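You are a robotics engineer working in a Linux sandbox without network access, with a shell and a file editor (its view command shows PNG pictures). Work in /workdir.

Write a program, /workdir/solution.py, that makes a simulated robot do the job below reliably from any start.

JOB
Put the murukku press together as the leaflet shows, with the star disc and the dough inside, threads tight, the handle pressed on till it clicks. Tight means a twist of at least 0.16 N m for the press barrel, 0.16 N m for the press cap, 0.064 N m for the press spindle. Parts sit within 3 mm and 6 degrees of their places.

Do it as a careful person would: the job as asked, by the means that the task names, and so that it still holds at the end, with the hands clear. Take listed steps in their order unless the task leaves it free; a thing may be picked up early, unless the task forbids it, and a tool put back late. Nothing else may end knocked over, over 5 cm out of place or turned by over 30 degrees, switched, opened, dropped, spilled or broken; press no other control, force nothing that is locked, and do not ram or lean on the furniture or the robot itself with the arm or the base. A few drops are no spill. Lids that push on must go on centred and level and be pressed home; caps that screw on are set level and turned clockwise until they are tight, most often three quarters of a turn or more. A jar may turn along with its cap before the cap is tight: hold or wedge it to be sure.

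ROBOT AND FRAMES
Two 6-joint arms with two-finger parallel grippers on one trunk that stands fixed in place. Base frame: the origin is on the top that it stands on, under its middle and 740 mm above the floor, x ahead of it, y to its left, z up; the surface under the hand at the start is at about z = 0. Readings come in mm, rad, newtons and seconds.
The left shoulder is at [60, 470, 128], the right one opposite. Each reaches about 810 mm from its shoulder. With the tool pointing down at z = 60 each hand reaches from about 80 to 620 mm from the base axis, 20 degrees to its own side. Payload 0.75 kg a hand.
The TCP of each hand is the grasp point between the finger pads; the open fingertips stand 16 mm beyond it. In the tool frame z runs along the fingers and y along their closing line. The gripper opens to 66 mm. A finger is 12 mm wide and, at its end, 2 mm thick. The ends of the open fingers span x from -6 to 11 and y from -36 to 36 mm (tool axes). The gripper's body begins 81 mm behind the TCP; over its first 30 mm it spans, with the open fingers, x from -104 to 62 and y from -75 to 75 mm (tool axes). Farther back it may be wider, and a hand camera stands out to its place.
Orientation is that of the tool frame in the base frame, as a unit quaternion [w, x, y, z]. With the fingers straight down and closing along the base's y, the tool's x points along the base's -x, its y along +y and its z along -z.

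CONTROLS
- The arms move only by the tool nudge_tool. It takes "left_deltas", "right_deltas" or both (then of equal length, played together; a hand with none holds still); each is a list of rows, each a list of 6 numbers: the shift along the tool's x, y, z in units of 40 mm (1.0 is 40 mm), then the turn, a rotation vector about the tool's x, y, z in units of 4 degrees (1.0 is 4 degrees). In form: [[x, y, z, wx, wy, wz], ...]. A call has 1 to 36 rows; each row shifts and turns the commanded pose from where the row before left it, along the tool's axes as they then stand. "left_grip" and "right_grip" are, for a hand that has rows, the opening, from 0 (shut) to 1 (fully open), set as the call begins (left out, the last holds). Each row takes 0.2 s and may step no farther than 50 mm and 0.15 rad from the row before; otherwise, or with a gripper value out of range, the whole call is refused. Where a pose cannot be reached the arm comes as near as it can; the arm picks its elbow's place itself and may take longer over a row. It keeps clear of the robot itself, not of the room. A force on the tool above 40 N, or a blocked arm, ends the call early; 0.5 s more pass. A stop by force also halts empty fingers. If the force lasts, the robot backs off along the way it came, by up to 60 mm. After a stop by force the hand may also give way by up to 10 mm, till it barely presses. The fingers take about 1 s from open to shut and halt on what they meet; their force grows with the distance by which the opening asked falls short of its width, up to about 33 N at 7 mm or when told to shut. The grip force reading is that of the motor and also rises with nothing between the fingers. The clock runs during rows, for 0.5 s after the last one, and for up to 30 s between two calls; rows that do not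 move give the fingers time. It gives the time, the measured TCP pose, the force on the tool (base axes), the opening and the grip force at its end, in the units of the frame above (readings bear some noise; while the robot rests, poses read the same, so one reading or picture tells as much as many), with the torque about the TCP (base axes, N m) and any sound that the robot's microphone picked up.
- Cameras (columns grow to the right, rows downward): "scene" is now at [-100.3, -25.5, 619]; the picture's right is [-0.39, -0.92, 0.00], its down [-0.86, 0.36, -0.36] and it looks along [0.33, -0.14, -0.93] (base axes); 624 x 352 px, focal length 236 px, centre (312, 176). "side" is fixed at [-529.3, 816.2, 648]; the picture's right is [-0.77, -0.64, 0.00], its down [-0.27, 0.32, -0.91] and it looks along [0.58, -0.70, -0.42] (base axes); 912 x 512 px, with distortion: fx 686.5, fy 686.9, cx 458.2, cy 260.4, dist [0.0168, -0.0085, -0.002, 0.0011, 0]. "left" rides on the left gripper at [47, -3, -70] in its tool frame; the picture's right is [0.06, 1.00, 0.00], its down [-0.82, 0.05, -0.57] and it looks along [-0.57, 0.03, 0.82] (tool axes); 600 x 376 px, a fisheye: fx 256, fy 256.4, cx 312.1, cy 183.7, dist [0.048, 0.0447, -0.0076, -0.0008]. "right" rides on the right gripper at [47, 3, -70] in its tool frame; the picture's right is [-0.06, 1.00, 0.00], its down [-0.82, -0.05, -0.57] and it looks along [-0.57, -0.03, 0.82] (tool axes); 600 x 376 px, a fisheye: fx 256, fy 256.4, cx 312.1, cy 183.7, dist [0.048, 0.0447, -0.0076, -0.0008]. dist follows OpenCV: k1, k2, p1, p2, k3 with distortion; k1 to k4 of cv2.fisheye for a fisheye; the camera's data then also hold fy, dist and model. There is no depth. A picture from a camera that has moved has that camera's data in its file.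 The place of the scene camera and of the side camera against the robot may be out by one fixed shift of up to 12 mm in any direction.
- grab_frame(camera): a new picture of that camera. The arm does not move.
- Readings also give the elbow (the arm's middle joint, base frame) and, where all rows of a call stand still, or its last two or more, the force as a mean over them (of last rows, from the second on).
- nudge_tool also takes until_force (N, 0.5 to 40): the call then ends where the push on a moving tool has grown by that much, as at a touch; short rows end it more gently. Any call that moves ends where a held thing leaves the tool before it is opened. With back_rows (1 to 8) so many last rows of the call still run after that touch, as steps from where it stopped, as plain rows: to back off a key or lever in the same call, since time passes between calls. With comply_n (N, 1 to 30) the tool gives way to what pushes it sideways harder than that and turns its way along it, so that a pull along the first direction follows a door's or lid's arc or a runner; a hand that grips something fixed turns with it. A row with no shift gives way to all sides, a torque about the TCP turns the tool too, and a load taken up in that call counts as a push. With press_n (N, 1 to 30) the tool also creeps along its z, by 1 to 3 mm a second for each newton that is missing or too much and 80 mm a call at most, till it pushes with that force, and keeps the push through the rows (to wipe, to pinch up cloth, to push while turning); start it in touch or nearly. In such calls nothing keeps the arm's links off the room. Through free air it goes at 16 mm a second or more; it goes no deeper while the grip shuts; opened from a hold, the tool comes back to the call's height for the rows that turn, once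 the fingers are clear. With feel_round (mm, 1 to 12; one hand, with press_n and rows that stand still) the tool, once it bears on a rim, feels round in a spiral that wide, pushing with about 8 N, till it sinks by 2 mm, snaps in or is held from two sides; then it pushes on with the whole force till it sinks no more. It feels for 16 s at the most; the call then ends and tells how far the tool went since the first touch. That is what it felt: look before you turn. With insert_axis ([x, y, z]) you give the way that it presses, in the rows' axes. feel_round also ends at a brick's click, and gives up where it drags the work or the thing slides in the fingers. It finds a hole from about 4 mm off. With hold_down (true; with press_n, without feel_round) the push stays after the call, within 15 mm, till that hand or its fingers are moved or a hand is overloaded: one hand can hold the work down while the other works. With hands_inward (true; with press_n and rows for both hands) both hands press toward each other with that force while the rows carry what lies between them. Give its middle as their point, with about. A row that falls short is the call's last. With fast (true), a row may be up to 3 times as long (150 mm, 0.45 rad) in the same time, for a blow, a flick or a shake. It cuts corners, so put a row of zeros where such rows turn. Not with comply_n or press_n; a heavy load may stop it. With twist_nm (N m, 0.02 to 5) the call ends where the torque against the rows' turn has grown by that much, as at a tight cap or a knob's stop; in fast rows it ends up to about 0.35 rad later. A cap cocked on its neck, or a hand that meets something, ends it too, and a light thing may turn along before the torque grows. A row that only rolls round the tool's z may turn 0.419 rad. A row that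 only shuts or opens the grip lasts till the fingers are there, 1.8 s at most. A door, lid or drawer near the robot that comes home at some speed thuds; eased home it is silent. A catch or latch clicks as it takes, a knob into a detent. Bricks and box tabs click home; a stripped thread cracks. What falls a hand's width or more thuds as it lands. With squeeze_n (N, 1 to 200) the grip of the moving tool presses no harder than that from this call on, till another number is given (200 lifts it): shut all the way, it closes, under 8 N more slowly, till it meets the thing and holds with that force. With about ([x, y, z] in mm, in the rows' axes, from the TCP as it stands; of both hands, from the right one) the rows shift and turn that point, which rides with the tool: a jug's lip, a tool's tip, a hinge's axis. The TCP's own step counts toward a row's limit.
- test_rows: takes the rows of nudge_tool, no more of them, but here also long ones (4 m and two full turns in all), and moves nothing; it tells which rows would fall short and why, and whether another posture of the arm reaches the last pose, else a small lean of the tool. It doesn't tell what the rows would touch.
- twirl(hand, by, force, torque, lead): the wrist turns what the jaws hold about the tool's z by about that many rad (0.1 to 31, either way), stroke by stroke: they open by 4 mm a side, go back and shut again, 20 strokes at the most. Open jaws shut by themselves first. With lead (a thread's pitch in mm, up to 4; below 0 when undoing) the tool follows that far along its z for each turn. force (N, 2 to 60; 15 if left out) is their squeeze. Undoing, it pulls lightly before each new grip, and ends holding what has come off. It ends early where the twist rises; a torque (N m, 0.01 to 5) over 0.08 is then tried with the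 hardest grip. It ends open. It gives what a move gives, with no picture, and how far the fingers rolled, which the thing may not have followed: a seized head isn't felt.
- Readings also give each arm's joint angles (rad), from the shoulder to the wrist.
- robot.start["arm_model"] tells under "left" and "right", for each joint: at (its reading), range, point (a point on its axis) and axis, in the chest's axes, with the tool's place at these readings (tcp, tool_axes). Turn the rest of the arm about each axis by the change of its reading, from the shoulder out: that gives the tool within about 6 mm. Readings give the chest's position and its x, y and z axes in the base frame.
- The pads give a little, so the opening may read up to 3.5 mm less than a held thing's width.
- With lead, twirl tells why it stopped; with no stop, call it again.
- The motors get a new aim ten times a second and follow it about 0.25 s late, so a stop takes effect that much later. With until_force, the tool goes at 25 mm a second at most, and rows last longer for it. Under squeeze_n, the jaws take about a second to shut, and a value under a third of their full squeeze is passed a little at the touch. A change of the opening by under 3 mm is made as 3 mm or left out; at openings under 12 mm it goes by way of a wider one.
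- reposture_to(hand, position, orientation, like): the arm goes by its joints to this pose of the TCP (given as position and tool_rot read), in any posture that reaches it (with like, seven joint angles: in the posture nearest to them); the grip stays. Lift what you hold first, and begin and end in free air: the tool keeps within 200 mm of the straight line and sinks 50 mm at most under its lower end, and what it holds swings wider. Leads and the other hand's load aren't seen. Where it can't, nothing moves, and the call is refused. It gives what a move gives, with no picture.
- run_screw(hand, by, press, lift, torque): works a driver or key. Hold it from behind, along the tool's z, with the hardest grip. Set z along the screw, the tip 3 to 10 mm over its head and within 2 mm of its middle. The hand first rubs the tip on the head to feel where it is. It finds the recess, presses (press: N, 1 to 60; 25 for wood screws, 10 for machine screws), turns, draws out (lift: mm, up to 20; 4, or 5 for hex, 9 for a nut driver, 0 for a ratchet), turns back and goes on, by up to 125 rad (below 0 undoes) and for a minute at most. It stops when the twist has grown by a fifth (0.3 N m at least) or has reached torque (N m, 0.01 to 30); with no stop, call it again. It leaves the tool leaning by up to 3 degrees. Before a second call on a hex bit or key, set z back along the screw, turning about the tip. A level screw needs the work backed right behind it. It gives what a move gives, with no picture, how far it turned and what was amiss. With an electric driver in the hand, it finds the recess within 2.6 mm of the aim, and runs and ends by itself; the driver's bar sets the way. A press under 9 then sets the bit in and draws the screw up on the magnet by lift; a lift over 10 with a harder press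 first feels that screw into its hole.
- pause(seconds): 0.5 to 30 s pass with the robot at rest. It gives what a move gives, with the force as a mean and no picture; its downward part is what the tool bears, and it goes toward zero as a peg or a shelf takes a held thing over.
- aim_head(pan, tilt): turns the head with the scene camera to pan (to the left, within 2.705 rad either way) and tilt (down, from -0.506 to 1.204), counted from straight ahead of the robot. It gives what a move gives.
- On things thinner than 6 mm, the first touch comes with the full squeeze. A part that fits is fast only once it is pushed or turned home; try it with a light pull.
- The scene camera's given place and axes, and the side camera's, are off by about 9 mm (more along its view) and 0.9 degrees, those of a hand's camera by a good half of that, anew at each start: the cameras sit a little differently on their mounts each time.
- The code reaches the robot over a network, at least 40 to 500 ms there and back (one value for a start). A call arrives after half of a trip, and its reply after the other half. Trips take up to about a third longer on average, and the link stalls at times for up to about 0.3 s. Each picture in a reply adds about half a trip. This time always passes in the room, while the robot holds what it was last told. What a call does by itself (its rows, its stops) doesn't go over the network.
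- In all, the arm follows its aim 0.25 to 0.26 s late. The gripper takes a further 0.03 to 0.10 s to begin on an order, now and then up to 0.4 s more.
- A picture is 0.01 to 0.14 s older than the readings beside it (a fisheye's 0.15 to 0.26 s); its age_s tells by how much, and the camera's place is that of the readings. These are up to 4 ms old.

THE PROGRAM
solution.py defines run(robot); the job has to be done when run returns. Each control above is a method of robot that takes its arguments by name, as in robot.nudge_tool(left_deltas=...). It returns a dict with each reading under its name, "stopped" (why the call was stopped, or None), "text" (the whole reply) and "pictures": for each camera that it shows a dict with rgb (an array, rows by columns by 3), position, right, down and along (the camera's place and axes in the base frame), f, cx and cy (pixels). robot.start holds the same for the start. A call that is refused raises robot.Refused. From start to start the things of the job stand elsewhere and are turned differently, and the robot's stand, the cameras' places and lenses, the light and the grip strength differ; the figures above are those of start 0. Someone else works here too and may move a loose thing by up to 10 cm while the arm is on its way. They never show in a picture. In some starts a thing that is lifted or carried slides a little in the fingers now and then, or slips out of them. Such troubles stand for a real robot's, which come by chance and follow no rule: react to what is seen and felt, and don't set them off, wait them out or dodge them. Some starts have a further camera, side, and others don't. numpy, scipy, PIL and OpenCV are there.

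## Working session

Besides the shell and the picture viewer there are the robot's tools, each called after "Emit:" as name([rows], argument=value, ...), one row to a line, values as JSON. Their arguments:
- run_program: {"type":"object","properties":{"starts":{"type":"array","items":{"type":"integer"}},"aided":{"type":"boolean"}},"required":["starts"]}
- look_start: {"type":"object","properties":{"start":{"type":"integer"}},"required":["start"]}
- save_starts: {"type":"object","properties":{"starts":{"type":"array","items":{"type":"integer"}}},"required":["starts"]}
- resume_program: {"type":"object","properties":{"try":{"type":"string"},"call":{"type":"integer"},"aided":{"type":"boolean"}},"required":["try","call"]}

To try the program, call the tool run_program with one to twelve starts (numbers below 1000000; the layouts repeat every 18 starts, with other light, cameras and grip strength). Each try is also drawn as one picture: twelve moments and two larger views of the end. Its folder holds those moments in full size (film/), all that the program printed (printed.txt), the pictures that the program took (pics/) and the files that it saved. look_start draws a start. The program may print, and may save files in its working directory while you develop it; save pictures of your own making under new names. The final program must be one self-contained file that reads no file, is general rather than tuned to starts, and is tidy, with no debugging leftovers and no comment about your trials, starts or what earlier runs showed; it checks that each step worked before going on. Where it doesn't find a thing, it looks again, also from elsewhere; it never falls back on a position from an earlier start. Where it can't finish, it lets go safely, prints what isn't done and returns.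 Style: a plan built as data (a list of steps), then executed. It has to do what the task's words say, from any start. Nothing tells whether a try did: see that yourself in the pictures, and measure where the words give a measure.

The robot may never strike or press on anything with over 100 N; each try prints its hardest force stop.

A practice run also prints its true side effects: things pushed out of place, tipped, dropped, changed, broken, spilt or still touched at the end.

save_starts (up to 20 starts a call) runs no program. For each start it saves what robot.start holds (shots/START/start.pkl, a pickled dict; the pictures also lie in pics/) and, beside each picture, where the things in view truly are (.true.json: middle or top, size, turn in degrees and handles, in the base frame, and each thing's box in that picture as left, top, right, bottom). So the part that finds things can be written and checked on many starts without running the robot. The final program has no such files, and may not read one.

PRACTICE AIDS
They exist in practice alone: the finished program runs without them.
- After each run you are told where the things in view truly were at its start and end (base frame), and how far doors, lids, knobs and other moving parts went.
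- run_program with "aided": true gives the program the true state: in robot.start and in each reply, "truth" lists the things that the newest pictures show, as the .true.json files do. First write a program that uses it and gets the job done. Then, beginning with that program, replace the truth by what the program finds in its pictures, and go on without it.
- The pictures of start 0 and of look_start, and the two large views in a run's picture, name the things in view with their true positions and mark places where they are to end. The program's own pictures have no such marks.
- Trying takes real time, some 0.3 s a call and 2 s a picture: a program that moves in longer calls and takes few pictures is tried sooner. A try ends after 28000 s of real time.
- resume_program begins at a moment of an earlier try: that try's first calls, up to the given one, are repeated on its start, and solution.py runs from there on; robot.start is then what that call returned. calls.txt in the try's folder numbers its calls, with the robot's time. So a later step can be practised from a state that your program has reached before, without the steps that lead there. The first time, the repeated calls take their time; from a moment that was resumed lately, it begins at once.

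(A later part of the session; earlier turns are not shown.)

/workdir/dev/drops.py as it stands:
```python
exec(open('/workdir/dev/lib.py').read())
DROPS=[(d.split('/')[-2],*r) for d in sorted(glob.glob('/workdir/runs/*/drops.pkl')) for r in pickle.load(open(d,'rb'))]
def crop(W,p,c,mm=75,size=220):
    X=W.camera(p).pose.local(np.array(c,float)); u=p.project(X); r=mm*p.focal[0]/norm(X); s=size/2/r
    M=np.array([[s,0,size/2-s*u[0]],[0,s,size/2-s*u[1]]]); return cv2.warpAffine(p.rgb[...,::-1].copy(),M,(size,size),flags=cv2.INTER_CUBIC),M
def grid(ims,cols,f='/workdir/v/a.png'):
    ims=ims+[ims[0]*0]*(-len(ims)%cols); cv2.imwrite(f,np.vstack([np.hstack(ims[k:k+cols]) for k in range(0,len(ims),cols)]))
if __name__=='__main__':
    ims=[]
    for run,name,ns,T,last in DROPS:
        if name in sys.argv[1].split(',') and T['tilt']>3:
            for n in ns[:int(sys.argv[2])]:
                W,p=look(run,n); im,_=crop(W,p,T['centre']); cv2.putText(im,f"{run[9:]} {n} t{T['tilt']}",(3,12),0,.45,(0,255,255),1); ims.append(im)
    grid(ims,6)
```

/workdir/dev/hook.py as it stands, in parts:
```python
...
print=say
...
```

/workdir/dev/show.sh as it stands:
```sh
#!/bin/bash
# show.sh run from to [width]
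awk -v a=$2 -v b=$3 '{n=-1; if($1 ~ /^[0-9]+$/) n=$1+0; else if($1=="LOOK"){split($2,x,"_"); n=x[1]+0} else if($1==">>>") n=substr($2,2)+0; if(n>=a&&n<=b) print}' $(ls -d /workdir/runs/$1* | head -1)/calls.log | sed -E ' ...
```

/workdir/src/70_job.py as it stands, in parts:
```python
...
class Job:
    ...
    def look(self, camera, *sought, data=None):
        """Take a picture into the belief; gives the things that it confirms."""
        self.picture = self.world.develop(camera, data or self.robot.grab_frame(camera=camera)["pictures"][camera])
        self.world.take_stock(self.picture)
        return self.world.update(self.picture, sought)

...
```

```bash
cd /workdir && dev/show.sh 028_start15 200 237 200; echo; dev/show.sh 028_start11 13 45 180; cat sheet.py
```

```text
  L200_left d=0.0/0.1 barr:0.87[3.4,1.6,0.1] cap:0.67[3.4,0.2,-0.4] pist:0.95[2.5,-0.4,-0.9] spin:0.85[3.5,1.7,-0.7] doug:0.70[2.9,1.4,0.5]
>>> @200 inspect dough est[ 0.4 -0.8  7. ] t0.3 y-146 turned=0.00 | doug@200 [124, 5] yaw-103 z7 t0 ring@200 [123, 5] yaw-109 z0 t0
>>> @200 STEP put the piston onto the dough t=403.2 cpu=41
  L201_scene d=0.4/0.0 cap:0.76[3.3,0.2,-0.4] pist:0.91[2.4,-0.5,-0.9] barr:0.90[3.3,1.3,0.1] ring:0.93[3.1,1.2,0.5]
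202 {left: 20} t=409.8 p=[141.1,269.8,231.3] f=[0.8,-0.4,0.3] w=43.8 g=0.0 
203 {right: 1, right_grip: 0.61, sq: 200} t=411.9 p=[153.9,-273.6,232.2] f=[1.5,0.4,0.2] w=40.0 g=0.0 
204 {right: 2} t=412.9 p=[153.9,-273.6,232.2] f=[0.6,0.7,1.0] w=40.0 g=0.0 
205 {right: 36} t=420.8 p=[-42.2,-134.8,142.9] f=[-0.2,-0.1,-0.3] w=40.0 g=0.0 
206 {right: 7} t=422.7 p=[-51.5,-133.7,140.8] f=[0.4,-0.4,0.8] w=40.0 g=0.1 
  L207_right d=1.0/0.2 cap:0.86[3.0,0.1,-0.4] pist:0.95[2.1,-0.4,-0.8]
208 {right: 8} t=425.5 p=[-37.3,-108.0,78.0] f=[0.4,-0.2,-0.9] w=40.0 g=0.1 
  L209_right d=0.6/0.1 cap:0.92[2.9,0.2,-0.4] pist:0.89[2.1,-0.2,-0.8]
210 {right: 8} t=428.0 p=[-31.6,-99.4,56.2] f=[0.3,-1.7,0.3] w=40.0 g=0.0 
  L211_right d=0.5/0.1 cap:0.88[2.8,0.1,-0.4] pist:0.85[2.5,-0.1,-0.8]
212 {right: 9} t=430.8 p=[-28.0,-92.0,37.2] f=[0.8,-1.2,-0.4] w=40.0 g=0.1 
  L213_right d=0.6/0.1 pist:0.81[2.4,-0.0,-0.8] cap:0.82[2.8,0.2,-0.4]
214 {right: 1, right_grip: 0.0, sq: 25} t=432.8 p=[-28.6,-92.1,37.1] f=[1.1,-1.2,1.3] w=12.6 g=21.9 
215 {right: 2} t=433.8 p=[-28.6,-92.1,37.1] f=[0.4,0.1,1.4] w=12.5 g=21.8 
216 {right: 14} t=437.2 p=[-29.8,-92.2,93.9] f=[-0.8,-0.2,-1.1] w=12.5 g=22.3 
  L217_right d=0.2/0.1 cap:0.89[2.8,0.2,-0.4] pist:0.82[2.3,0.2,-0.8]
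>>> @217 fetch piston est[-142.   118.8   56.2] t1.0 y-71 turned=0.00 | pist@217 [-34, -91] yaw-108 z57 t1 ring@217 [123, 5] yaw-109 z0 t0
  L218_scene d=0.3/0.0 cap:0.73[2.8,0.1,-0.4] hand:0.95[3.5,1.2,-0.4] barr:0.79[3.0,1.1,0.1] spin:0.90[3.1,1.5,-0.7] ring:0.74[2.9,1.1,0.5]
219 {right: 34} t=446.6 p=[128.8,4.5,176.3] f=[0.3,-4.6,-1.1] w=12.5 g=22.0 
  L220_right d=0.2/0.1 cap:0.81[2.8,0.1,-0.4] spin:0.94[3.0,1.4,-0.7] pist:0.89[2.4,0.8,-0.2]
221 {right: 6} t=448.9 p=[126.0,6.2,161.3] f=[-0.9,-2.7,-1.6] w=12.5 g=21.9 
222 {right: 5} t=450.5 p=[126.2,4.9,162.0] f=[-0.4,-1.6,-0.9] w=12.5 g=22.1 
  L223_right d=0.3/0.1 cap:0.79[2.8,0.1,-0.4] spin:0.90[3.0,1.4,-0.7] pist:0.89[1.9,0.8,-0.2]
>>> @223 put the piston onto the dough: the barrel cannot be made out
224 {right: 4} t=452.4 p=[127.2,5.1,182.0] f=[0.9,-5.4,-2.3] w=12.5 g=21.9 
  L225_scene d=0.0/0.0 cap:0.67[2.8,0.1,-0.4]
>>> @225 fetch piston est[  0.1  -1.7 143.6] t0.6 y-177 turned=0.00 | pist@225 [125, 6] yaw146 z144 t1 ring@225 [123, 5] yaw-109 z0 t0
  L226_scene d=0.0/0.0 cap:0.67[2.8,0.1,-0.4]
227 {right: 8} t=456.0 p=[127.4,6.3,172.9] f=[-0.2,3.3,1.3] w=12.5 g=22.1 
  L228_right d=0.6/0.2 cap:0.85[2.8,0.0,-0.4] spin:0.94[3.1,1.4,-0.7] pist:0.72[2.3,0.4,0.9]
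229 {right: 6} t=458.3 p=[126.4,5.8,155.4] f=[-0.4,7.3,0.6] w=12.5 g=21.9 
230 {right: 6} t=460.1 p=[126.4,4.6,162.4] f=[0.5,3.6,-0.7] w=12.5 g=21.7 
  L231_right d=0.6/0.1 cap:0.81[2.9,0.0,-0.4] spin:0.90[3.2,1.3,-0.7] pist:0.79[2.6,1.0,-0.0]
>>> @231 put the piston onto the dough: the barrel cannot be made out
>>> @231 fetch piston est[ -0.1  -1.  123.9] t0.3 y168 turned=0.00 | pist@231 [124, 5] yaw132 z124 t1 ring@231 [123, 5] yaw-109 z0 t0
  L232_scene d=0.1/0.0 cap:0.72[2.8,0.0,-0.4]
233 {right: 5} t=463.0 p=[126.2,3.8,175.6] f=[-0.1,4.9,0.6] w=12.5 g=22.2 
  L234_right d=0.2/0.1 cap:0.81[2.9,0.0,-0.4] spin:0.94[3.2,1.3,-0.7] pist:0.80[2.5,1.3,0.5]
235 {right: 6} t=465.4 p=[126.1,4.8,160.4] f=[0.2,4.0,0.6] w=12.5 g=21.9 
  L236_right d=0.2/0.1 cap:0.79[2.9,0.0,-0.4] spin:0.92[3.2,1.3,-0.7] pist:0.79[2.2,1.3,0.2]
>>> @236 put the piston onto the dough: the barrel cannot be made out
>>> @236 fetch piston est[  0.1  -0.4 122.2] t0.2 y169 turned=0.00 | pist@236 [124, 5] yaw132 z122 t0 ring@236 [123, 5] yaw-109 z0 t0
  L237_scene d=0.1/0.0 cap:0.70[2.9,-0.0,-0.4]

13 {right: 1, right_grip: 1.0, sq: 200} t=35.1 p=[146.7,-269.1,231.0] f=[0.9,1.5,0.3] w=66.1 g=0.1 
14 {right: 2} t=36.0 p=[146.7,-269.1,231.0] f=[-0.3,1.2,0.8] w=66.1 g=0.0 
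15 {right: 16} t=40.0 p=[157.7,-59.9,149.6] f=[-0.4,-1.2,0.0] w=66.1 g=0.1 
  L016_right d=0.6/0.1 barr:0.51[3.6,1.9,-0.6] ring:0.88[3.2,1.4,0.3] disc:0.91[3.3,2.0,-0.5] doug:0.83[3.1,1.9,-0.1] pist:0.95[2.7,2.2,-0.7]
17 {right: 9} t=43.1 p=[157.3,-57.9,64.1] f=[0.0,0.9,-0.1] w=66.1 g=0.1 
  L018_right d=1.1/0.2 ring:0.85[2.5,1.8,0.1]MOVED[-54,-8,0][0,0,-1] disc:0.81[3.4,2.2,-0.5]
>>> @18 stand the ring where both hands reach it: the ring is not where it was
  L019_scene d=0.3/0.0 cap:0.85[2.0,1.9,-0.1] hand:0.91[2.3,2.0,-0.1] pist:0.91[2.9,2.4,-0.7] ring:1.00[2.8,1.6,0.1] disc:1.00[3.4,2.2,-0.5] doug:0.81[3.1,2.2,-0.1] barr:0.52[3.7,2
  L020_scene d=0.3/0.0 cap:0.84[2.0,1.8,-0.1] hand:0.91[2.4,1.9,-0.1] pist:0.92[2.9,2.4,-0.7] ring:1.00[3.0,1.6,0.1] disc:1.00[3.5,2.1,-0.5] doug:0.81[3.1,2.2,-0.1] barr:0.47[3.8,2
21 {right: 1, right_grip: 1.0, sq: 200} t=48.7 p=[157.3,-57.9,64.1] f=[0.0,0.0,-0.1] w=66.1 g=0.0 
22 {right: 2} t=49.7 p=[157.3,-57.9,64.1] f=[-0.1,-0.2,0.1] w=66.1 g=0.1 
23 {right: 36} t=57.6 p=[105.9,-67.3,147.6] f=[-0.5,-0.2,-0.6] w=66.1 g=0.1 
24 {right: 8} t=59.8 p=[104.5,-67.7,151.5] f=[0.1,1.5,-0.8] w=66.1 g=0.1 
  L025_right d=1.2/0.3 ring:0.90[2.4,1.7,0.2] hand:0.82[1.9,1.7,-0.1] cap:0.63[1.4,1.8,-0.2]
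>>> @25 stand the ring where both hands reach it: the right arm does not reach so far
  L026_scene d=0.1/0.0 cap:0.81[1.4,1.7,-0.2] hand:0.87[1.9,1.7,-0.1] barr:0.53[3.5,2.0,-0.6] pist:0.92[2.3,2.3,-0.7] disc:1.00[3.2,2.1,-0.5] doug:0.81[2.9,2.1,-0.2] ring:1.00[2.5,
  L027_scene d=0.1/0.0 cap:0.80[1.4,1.6,-0.2] hand:0.91[1.9,1.6,-0.1] barr:0.51[3.5,2.0,-0.6] pist:0.89[2.3,2.2,-0.7] disc:1.00[3.1,2.1,-0.5] doug:0.79[2.9,2.1,-0.2] ring:1.00[2.6,
28 {right: 1, right_grip: 1.0, sq: 200} t=64.6 p=[104.5,-67.7,151.5] f=[1.2,1.8,0.8] w=66.1 g=0.1 
29 {right: 2} t=65.6 p=[104.5,-67.7,151.5] f=[0.5,2.0,0.0] w=66.1 g=0.0 
30 {right: 5} t=67.2 p=[103.6,-66.6,151.4] f=[0.2,-0.7,0.4] w=66.1 g=0.0 
  L031_right d=0.1/0.0 ring:0.90[2.5,1.6,0.2] hand:0.83[2.0,1.7,-0.2] cap:0.58[1.3,1.7,-0.2]
>>> @31 stand the ring where both hands reach it: the right arm does not reach so far
  L032_scene d=0.1/0.0 cap:0.84[1.3,1.6,-0.2] hand:0.95[2.0,1.6,-0.2] barr:0.53[3.5,2.0,-0.6] pist:0.92[2.2,2.2,-0.8] disc:1.00[3.1,2.1,-0.5] doug:0.76[2.9,2.2,-0.2] ring:1.00[2.6,
  L033_scene d=0.1/0.0 cap:0.80[1.3,1.6,-0.2] hand:0.92[2.0,1.6,-0.2] barr:0.55[3.5,2.0,-0.6] pist:0.92[2.2,2.2,-0.8] disc:1.00[3.1,2.1,-0.5] doug:0.77[2.9,2.2,-0.2] ring:0.99[2.6,
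34 {right: 1, right_grip: 1.0, sq: 200} t=72.1 p=[103.6,-66.9,151.4] f=[-0.2,-0.9,-0.4] w=66.1 g=0.1 
35 {right: 2} t=73.1 p=[103.6,-66.9,151.4] f=[-0.6,-1.6,-0.2] w=66.1 g=0.0 
36 {right: 36} t=81.2 p=[103.9,-67.9,150.3] f=[-0.7,-1.6,-0.3] w=66.1 g=0.1 
37 {right: 8} t=83.4 p=[103.9,-68.4,149.7] f=[-0.7,-3.5,-0.9] w=66.1 g=0.0 
  L038_right d=0.6/0.1 ring:0.89[2.4,1.7,0.4] disc:0.92[3.1,2.1,-0.5] pist:0.91[2.2,2.2,-0.8] barr:0.61[3.4,1.9,-0.6]
39 {right: 9} t=86.4 p=[103.7,-65.4,66.9] f=[0.2,-0.4,-0.4] w=66.1 g=0.1 
  L040_right d=0.6/0.2 ring:0.87[2.0,1.5,0.4] disc:0.76[3.1,2.2,-0.5]
41 {right: 8} t=89.1 p=[103.6,-68.3,42.5] f=[0.1,-0.4,0.2] w=66.1 g=0.2 
  L042_right d=0.4/0.1 ring:0.86[2.0,1.6,0.4] disc:0.74[3.1,2.3,-0.5]
43 {right: 9} t=91.9 p=[104.3,-67.2,21.1] f=[-0.3,-2.8,-0.9] w=66.1 g=0.1 
  L044_right d=0.2/0.1 ring:0.79[1.7,1.5,0.4]
45 {right: 1, right_grip: 0.0, sq: 200} t=93.9 p=[104.2,-66.6,21.3] f=[0.7,-1.1,0.7] w=59.5 g=32.5 
#!/usr/bin/env python3
"""sheet.py run n1 n2 ... [-c cols] [-s scale] [-r]: montage of look overlays (or raw pictures) into v/a.png"""
import sys,glob,cv2,numpy as np
a=sys.argv[1:]; cols,sc,raw=3,.5,False
for f in('-c','-s'):
    if f in a:
        i=a.index(f); v=float(a[i+1]); del a[i:i+2]
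        if f=='-c': cols=int(v)
        else: sc=v
run=sorted(glob.glob(f'/workdir/runs/{a[0]}*'))[0]; ims=[]
for n in a[1:]:
    n,_,box=n.partition('@'); f=glob.glob(f'{run}/looks/{int(n):03d}_*.jpg')[0]; im=cv2.imread(f)[:752,:1200]
    im=cv2.copyMakeBorder(im,0,752-im.shape[0],0,0,cv2.BORDER_CONSTANT)
    if box: x0,y0,x1,y1=[2*int(v) for v in box.split(',')]; im=im[y0:y1,x0:x1]
    im=cv2.resize(im,None,fx=sc,fy=sc,interpolation=cv2.INTER_AREA if sc<1 else cv2.INTER_CUBIC); cv2.putText(im,f.split('/')[-1][:-4],(4,14),0,.5,(0,255,255),1); ims.append(im)
h,w=max(i.shape[0] for i in ims),max(i.shape[1] for i in ims)
ims=[cv2.copyMakeBorder(i,0,h-i.shape[0],0,w-i.shape[1],cv2.BORDER_CONSTANT) for i in ims]
ims+=[ims[0]*0]*(-len(ims)%cols)
cv2.imwrite('/workdir/v/a.png',np.vstack([np.hstack(ims[k:k+cols]) for k in range(0,len(ims),cols)]))
```

```bash
cd /workdir && ./sheet.py 028_start15 220 223 228 231 -c 2 -s 0.55
```

```text
(no output)
```

View /workdir/v/a.png

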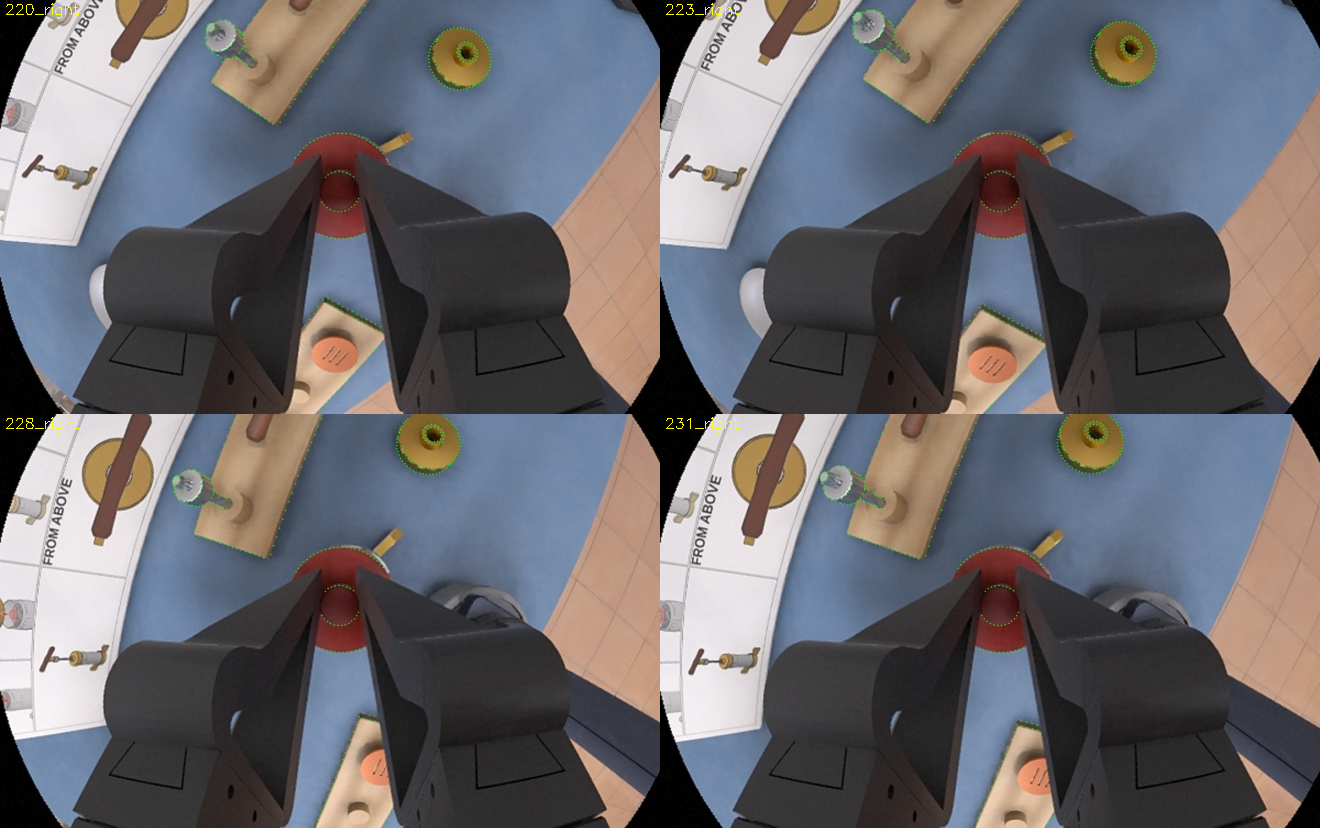

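```bash
cd /workdir && python3 dev/drops.py barrel,spindle 3 && python3 - <<'E'
__name__='x'
exec(open('/workdir/dev/drops.py').read())
for run,name,ns,T,last in DROPS:
    if T['tilt']>3: print(run[4:],name,ns,T['centre'],T['size'],'yaw',T['yaw'],'tilt',T['tilt'],T['foot_top_z'],last.round())
print(DROPS[0][3])
E
```

```text
start0 spindle [55, 57, 59] [232.0, -201.0, 14.0] [22.0, 22.0, 101.0] yaw 58.0 tilt 95 [-5.0, 33.0] [ 209. -185.  101.]
start0 barrel [161, 163, 165] [207.0, 195.0, 32.0] [50.0, 50.0, 105.0] yaw -58.0 tilt 82 [-6.0, 70.0] [165. 115.  54.]
start0 disc [186, 188, 190] [84.0, 73.0, 10.0] [49.0, 49.0, 3.0] yaw -145.0 tilt 22 [-4.0, 25.0] [89. 76. 69.]
start11 handle [33, 35, 37] [77.0, -211.0, 9.0] [110.0, 18.0, 32.0] yaw -98.0 tilt 90 [0.0, 18.0] [ 171. -194.  148.]
start11 spindle [57, 59, 61] [163.0, -156.0, 9.0] [22.0, 22.0, 101.0] yaw -71.0 tilt 84 [-9.0, 27.0] [ 182. -126.  114.]
start11 cap [110, 112, 114] [99.0, -192.0, 22.0] [59.0, 59.0, 26.0] yaw -65.0 tilt 20 [-2.0, 46.0] [  87. -165.  102.]
start11 dough [137, 139, 141] [179.0, 164.0, 19.0] [38.0, 38.0, 70.0] yaw 143.0 tilt 90 [-8.0, 46.0] [253. 162.  82.]
start11 barrel [161, 163, 165] [206.0, -30.0, 25.0] [50.0, 50.0, 105.0] yaw 15.0 tilt 90 [-4.0, 54.0] [188.  15.  50.]
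start11 disc [189, 191, 193] [87.0, 171.0, 8.0] [49.0, 49.0, 3.0] yaw -86.0 tilt 16 [-1.0, 17.0] [ 66. 158.  74.]
start3 handle [31, 33, 35] [138.0, -265.0, 9.0] [110.0, 18.0, 32.0] yaw -54.0 tilt 90 [0.0, 18.0] [ 219. -237.  111.]
start3 spindle [55, 57, 59] [193.0, -126.0, 13.0] [22.0, 22.0, 101.0] yaw -21.0 tilt 94 [-5.0, 32.0] [ 168. -129.  107.]
start5 handle [31, 33, 35] [97.0, -233.0, 9.0] [110.0, 18.0, 32.0] yaw 24.0 tilt 90 [0.0, 18.0] [ 198. -131.  153.]
start5 dough [125, 127, 129] [142.0, 165.0, 19.0] [38.0, 38.0, 70.0] yaw 160.0 tilt 90 [-4.0, 41.0] [175. 233.  81.]
start5 barrel [151, 153, 155] [215.0, 206.0, 25.0] [50.0, 50.0, 105.0] yaw 35.0 tilt 90 [-10.0, 59.0] [206.  68.  50.]
start8 spindle [56, 58, 60] [32.0, -132.0, 9.0] [22.0, 22.0, 101.0] yaw 130.0 tilt 84 [-12.0, 29.0] [190. -85. 110.]
start8 barrel [162, 164, 166] [103.0, 96.0, 25.0] [50.0, 50.0, 105.0] yaw 33.0 tilt 90 [-10.0, 60.0] [208.  86.  54.]
start8 disc [189, 191, 193] [66.0, 102.0, 23.0] [49.0, 49.0, 3.0] yaw -104.0 tilt 73 [-6.0, 52.0] [70. 92. 65.]
start8 ring [216, 218, 220] [210.0, -16.0, 12.0] [124.0, 60.0, 24.0] yaw -93.0 tilt 180 [0.0, 24.0] [148.  13.  82.]
start9 spindle [59, 61, 63] [224.0, -111.0, 9.0] [22.0, 22.0, 101.0] yaw -85.0 tilt 84 [-9.0, 27.0] [192. -95. 122.]
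start9 barrel [162, 164, 166] [224.0, 68.0, 25.0] [50.0, 50.0, 105.0] yaw -34.0 tilt 90 [-6.0, 56.0] [190.   3.  43.]
{'name': 'press handle', 'centre': [235.0, -359.0, 28.0], 'size': [110.0, 18.0, 32.0], 'yaw': -102.0, 'tilt': 0, 'foot_top_z': [12.0, 45.0]}
```

View /workdir/v/a.png

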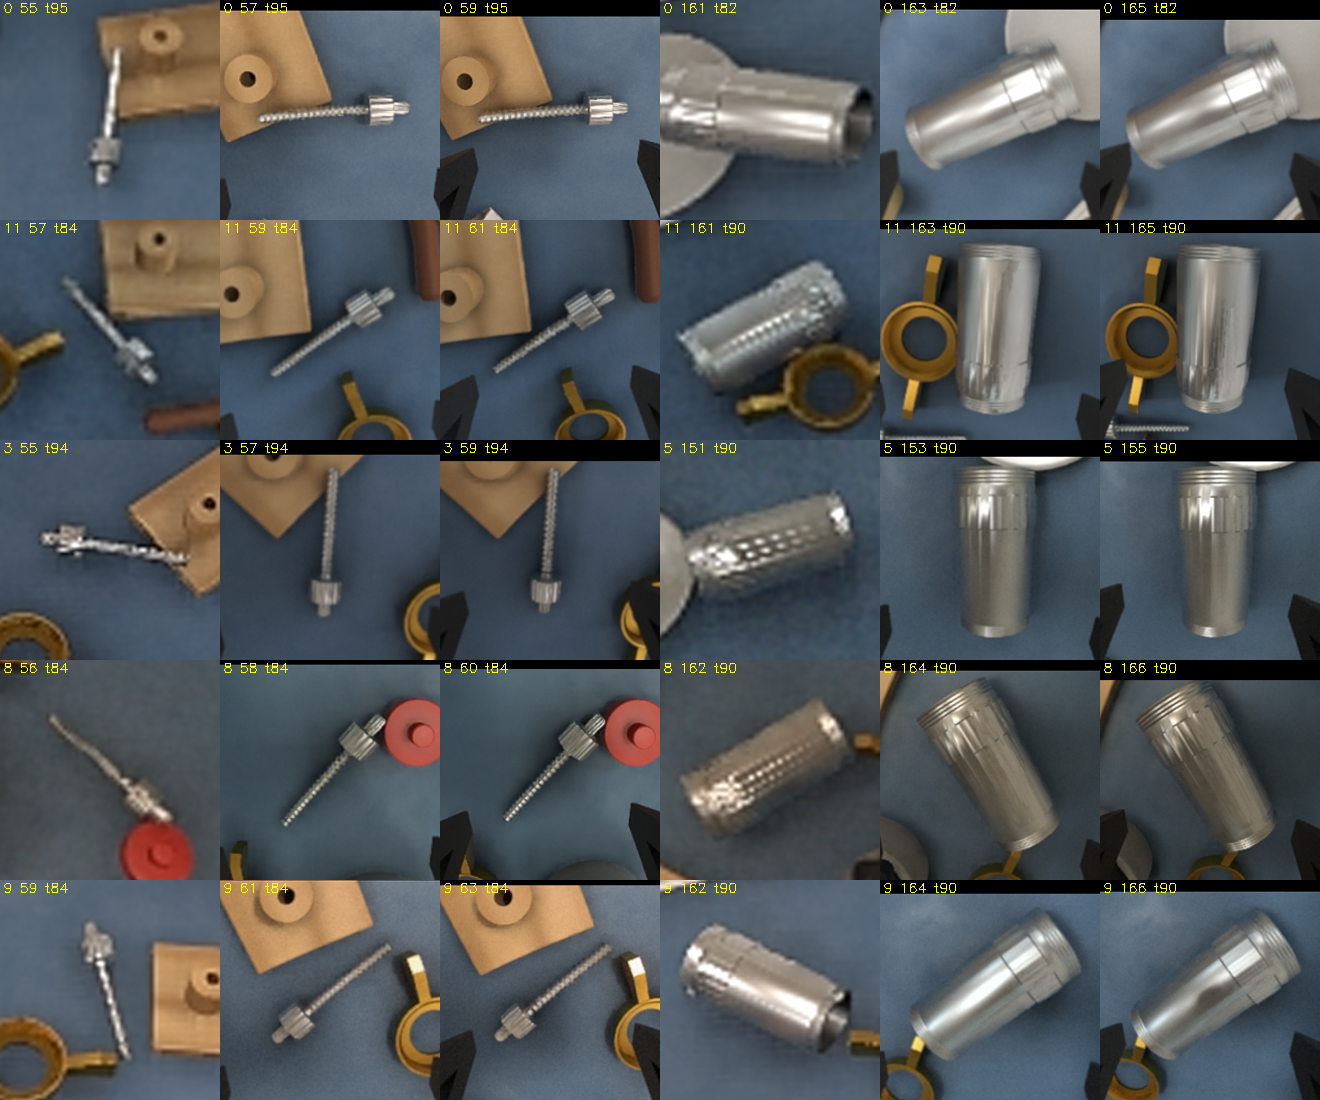

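```bash
cd /workdir && python3 - <<'E'
__name__='x'
exec(open('/workdir/dev/drops.py').read())
ims=[]
for run,name,ns,T,last in DROPS:
    if name in ('disc','ring','cap','dough','handle') and T['tilt']>3 and not (name=='handle' and 'start11' not in run):
        for n in ns:
            W,p=look(run,n); im,_=crop(W,p,T['centre'],mm=70 if name in('ring','handle') else 50); cv2.putText(im,f"{run[9:]} {n} t{T['tilt']}",(3,12),0,.45,(0,255,255),1); ims.append(im)
for n in (236,241,243,245):
    W,p=look('026_start1',n); im,_=crop(W,p,W['cap'].top,mm=50); cv2.putText(im,f"{n}",(3,12),0,.45,(0,255,255),1); ims.append(im)
grid(ims,6)
E
grep -h -B1 -A1 slipped runs/02[5-8]*/calls.log | cut -c1-200 | grep -v '^--' | grep -v LOOK | head -40
```

```text
444 nudge {right: 28} t=944.2 p=[187.3,-137.4,216.3] f=[0.1,-0.2,0.8] t=[-0.02,0.03,0.01] w=0.0 g=24.6 heard: thud | stopped in row 16 (right hand): the held thing left the tool; the commanded pose is
>>> @444 set the handle onto the spindle: the handle slipped out of the right hand
445 nudge {right: 1, right_grip: 1.0, squeeze_n: 200} t=945.8 p=[187.4,-137.4,216.3] f=[0.2,-0.1,0.1] t=[0.01,0.03,0.02] w=65.5 g=0.0 
26 nudge {right: 14} t=61.8 p=[172.0,72.8,75.1] f=[0.0,-0.5,-1.4] t=[0.03,0.01,0.03] w=0.2 g=0.0 stopped in row 10 (right hand): the held thing left the tool; the commanded pose is now the measured on
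>>> @26 stand the ring where both hands reach it: the ring slipped out of the right hand
27 nudge {right: 1, right_grip: 1.0, squeeze_n: 200} t=63.4 p=[171.5,73.7,75.1] f=[1.6,3.5,1.0] t=[-0.09,-0.03,-0.04] w=65.5 g=0.1 
110 nudge {left: 14} t=201.2 p=[112.9,251.0,151.3] f=[-0.3,1.0,-2.4] t=[-0.03,-0.01,-0.03] w=20.2 g=0.1 stopped in row 13 (left hand): the held thing left the tool; the commanded pose is now the measu
>>> @110 set the barrel into the ring: the barrel slipped out of the left hand
111 nudge {left: 1, left_grip: 1.0, squeeze_n: 200} t=202.8 p=[113.1,250.5,151.7] f=[0.1,0.5,-0.1] t=[-0.06,-0.03,0.02] w=66.0 g=0.0 
232 nudge {right: 36} t=459.1 p=[85.9,-113.8,141.5] f=[-0.6,-1.9,-0.5] t=[-0.01,0.01,-0.04] w=13.9 g=0.1 stopped in row 26 (right hand): the held thing left the tool; the commanded pose is now the mea
>>> @232 set the cap onto the barrel: the cap slipped out of the right hand
233 nudge {right: 1, right_grip: 1.0, squeeze_n: 200} t=460.7 p=[85.9,-113.5,141.5] f=[-0.1,0.6,0.8] t=[0.05,0.05,0.01] w=65.6 g=0.0 
269 nudge {right: 14} t=528.1 p=[-41.9,-247.7,68.8] f=[0.4,0.1,-2.0] t=[0.06,0.0,0.0] w=15.8 g=0.0 stopped in row 9 (right hand): the held thing left the tool; the commanded pose is now the measured o
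>>> @269 set the cap onto the barrel: the cap slipped out of the right hand
270 nudge {right: 1, right_grip: 1.0, squeeze_n: 200} t=529.7 p=[-42.7,-247.4,68.9] f=[0.2,-0.1,0.9] t=[0.04,-0.06,-0.04] w=65.9 g=0.0 
26 nudge {right: 14} t=56.1 p=[185.3,-50.8,72.3] f=[-0.3,0.2,-1.5] t=[0.01,-0.02,0.0] w=10.2 g=0.0 stopped in row 10 (right hand): the held thing left the tool; the commanded pose is now the measured 
>>> @26 stand the ring where both hands reach it: the ring slipped out of the right hand
27 nudge {right: 1, right_grip: 1.0, squeeze_n: 200} t=57.7 p=[185.5,-50.3,72.5] f=[0.4,-0.5,-0.4] t=[-0.03,0.0,-0.02] w=66.0 g=0.1 
136 nudge {right: 36, twist_nm: 0.25} t=334.0 p=[91.1,16.5,101.1] f=[0.3,0.3,1.5] t=[0.0,-0.06,0.07] w=6.2 g=0.1 stopped in row 31 (right hand): the held thing left the tool; the commanded pose is now
>>> @136 tighten the barrel: the barrel slipped out of the right hand
137 nudge {right: 1, right_grip: 1.0, squeeze_n: 200} t=335.8 p=[91.6,16.1,101.3] f=[0.0,-0.4,0.0] t=[-0.03,0.03,-0.03] w=66.1 g=0.1 
154 nudge {left: 14} t=381.2 p=[168.1,311.1,134.5] f=[-0.2,-0.2,-1.4] t=[-0.01,-0.03,0.03] w=23.8 g=0.1 stopped in row 11 (left hand): the held thing left the tool; the commanded pose is now the measu
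>>> @154 put the dough into the barrel: the dough slipped out of the left hand
155 nudge {left: 1, left_grip: 1.0, squeeze_n: 200} t=382.9 p=[168.0,310.9,134.7] f=[-0.7,0.2,0.2] t=[0.02,-0.04,0.06] w=65.9 g=0.1 
247 nudge {right: 36} t=523.8 p=[119.3,-183.0,100.3] f=[-0.3,-2.7,0.4] t=[0.08,0.02,-0.01] w=14.6 g=0.1 stopped in row 8 (right hand): the held thing left the tool; the commanded pose is now the measu
>>> @247 set the cap onto the barrel: the cap slipped out of the right hand
248 nudge {right: 1, right_grip: 1.0, squeeze_n: 200} t=525.6 p=[119.0,-182.5,100.6] f=[0.2,1.4,0.0] t=[-0.06,0.02,0.03] w=65.9 g=0.0 
```

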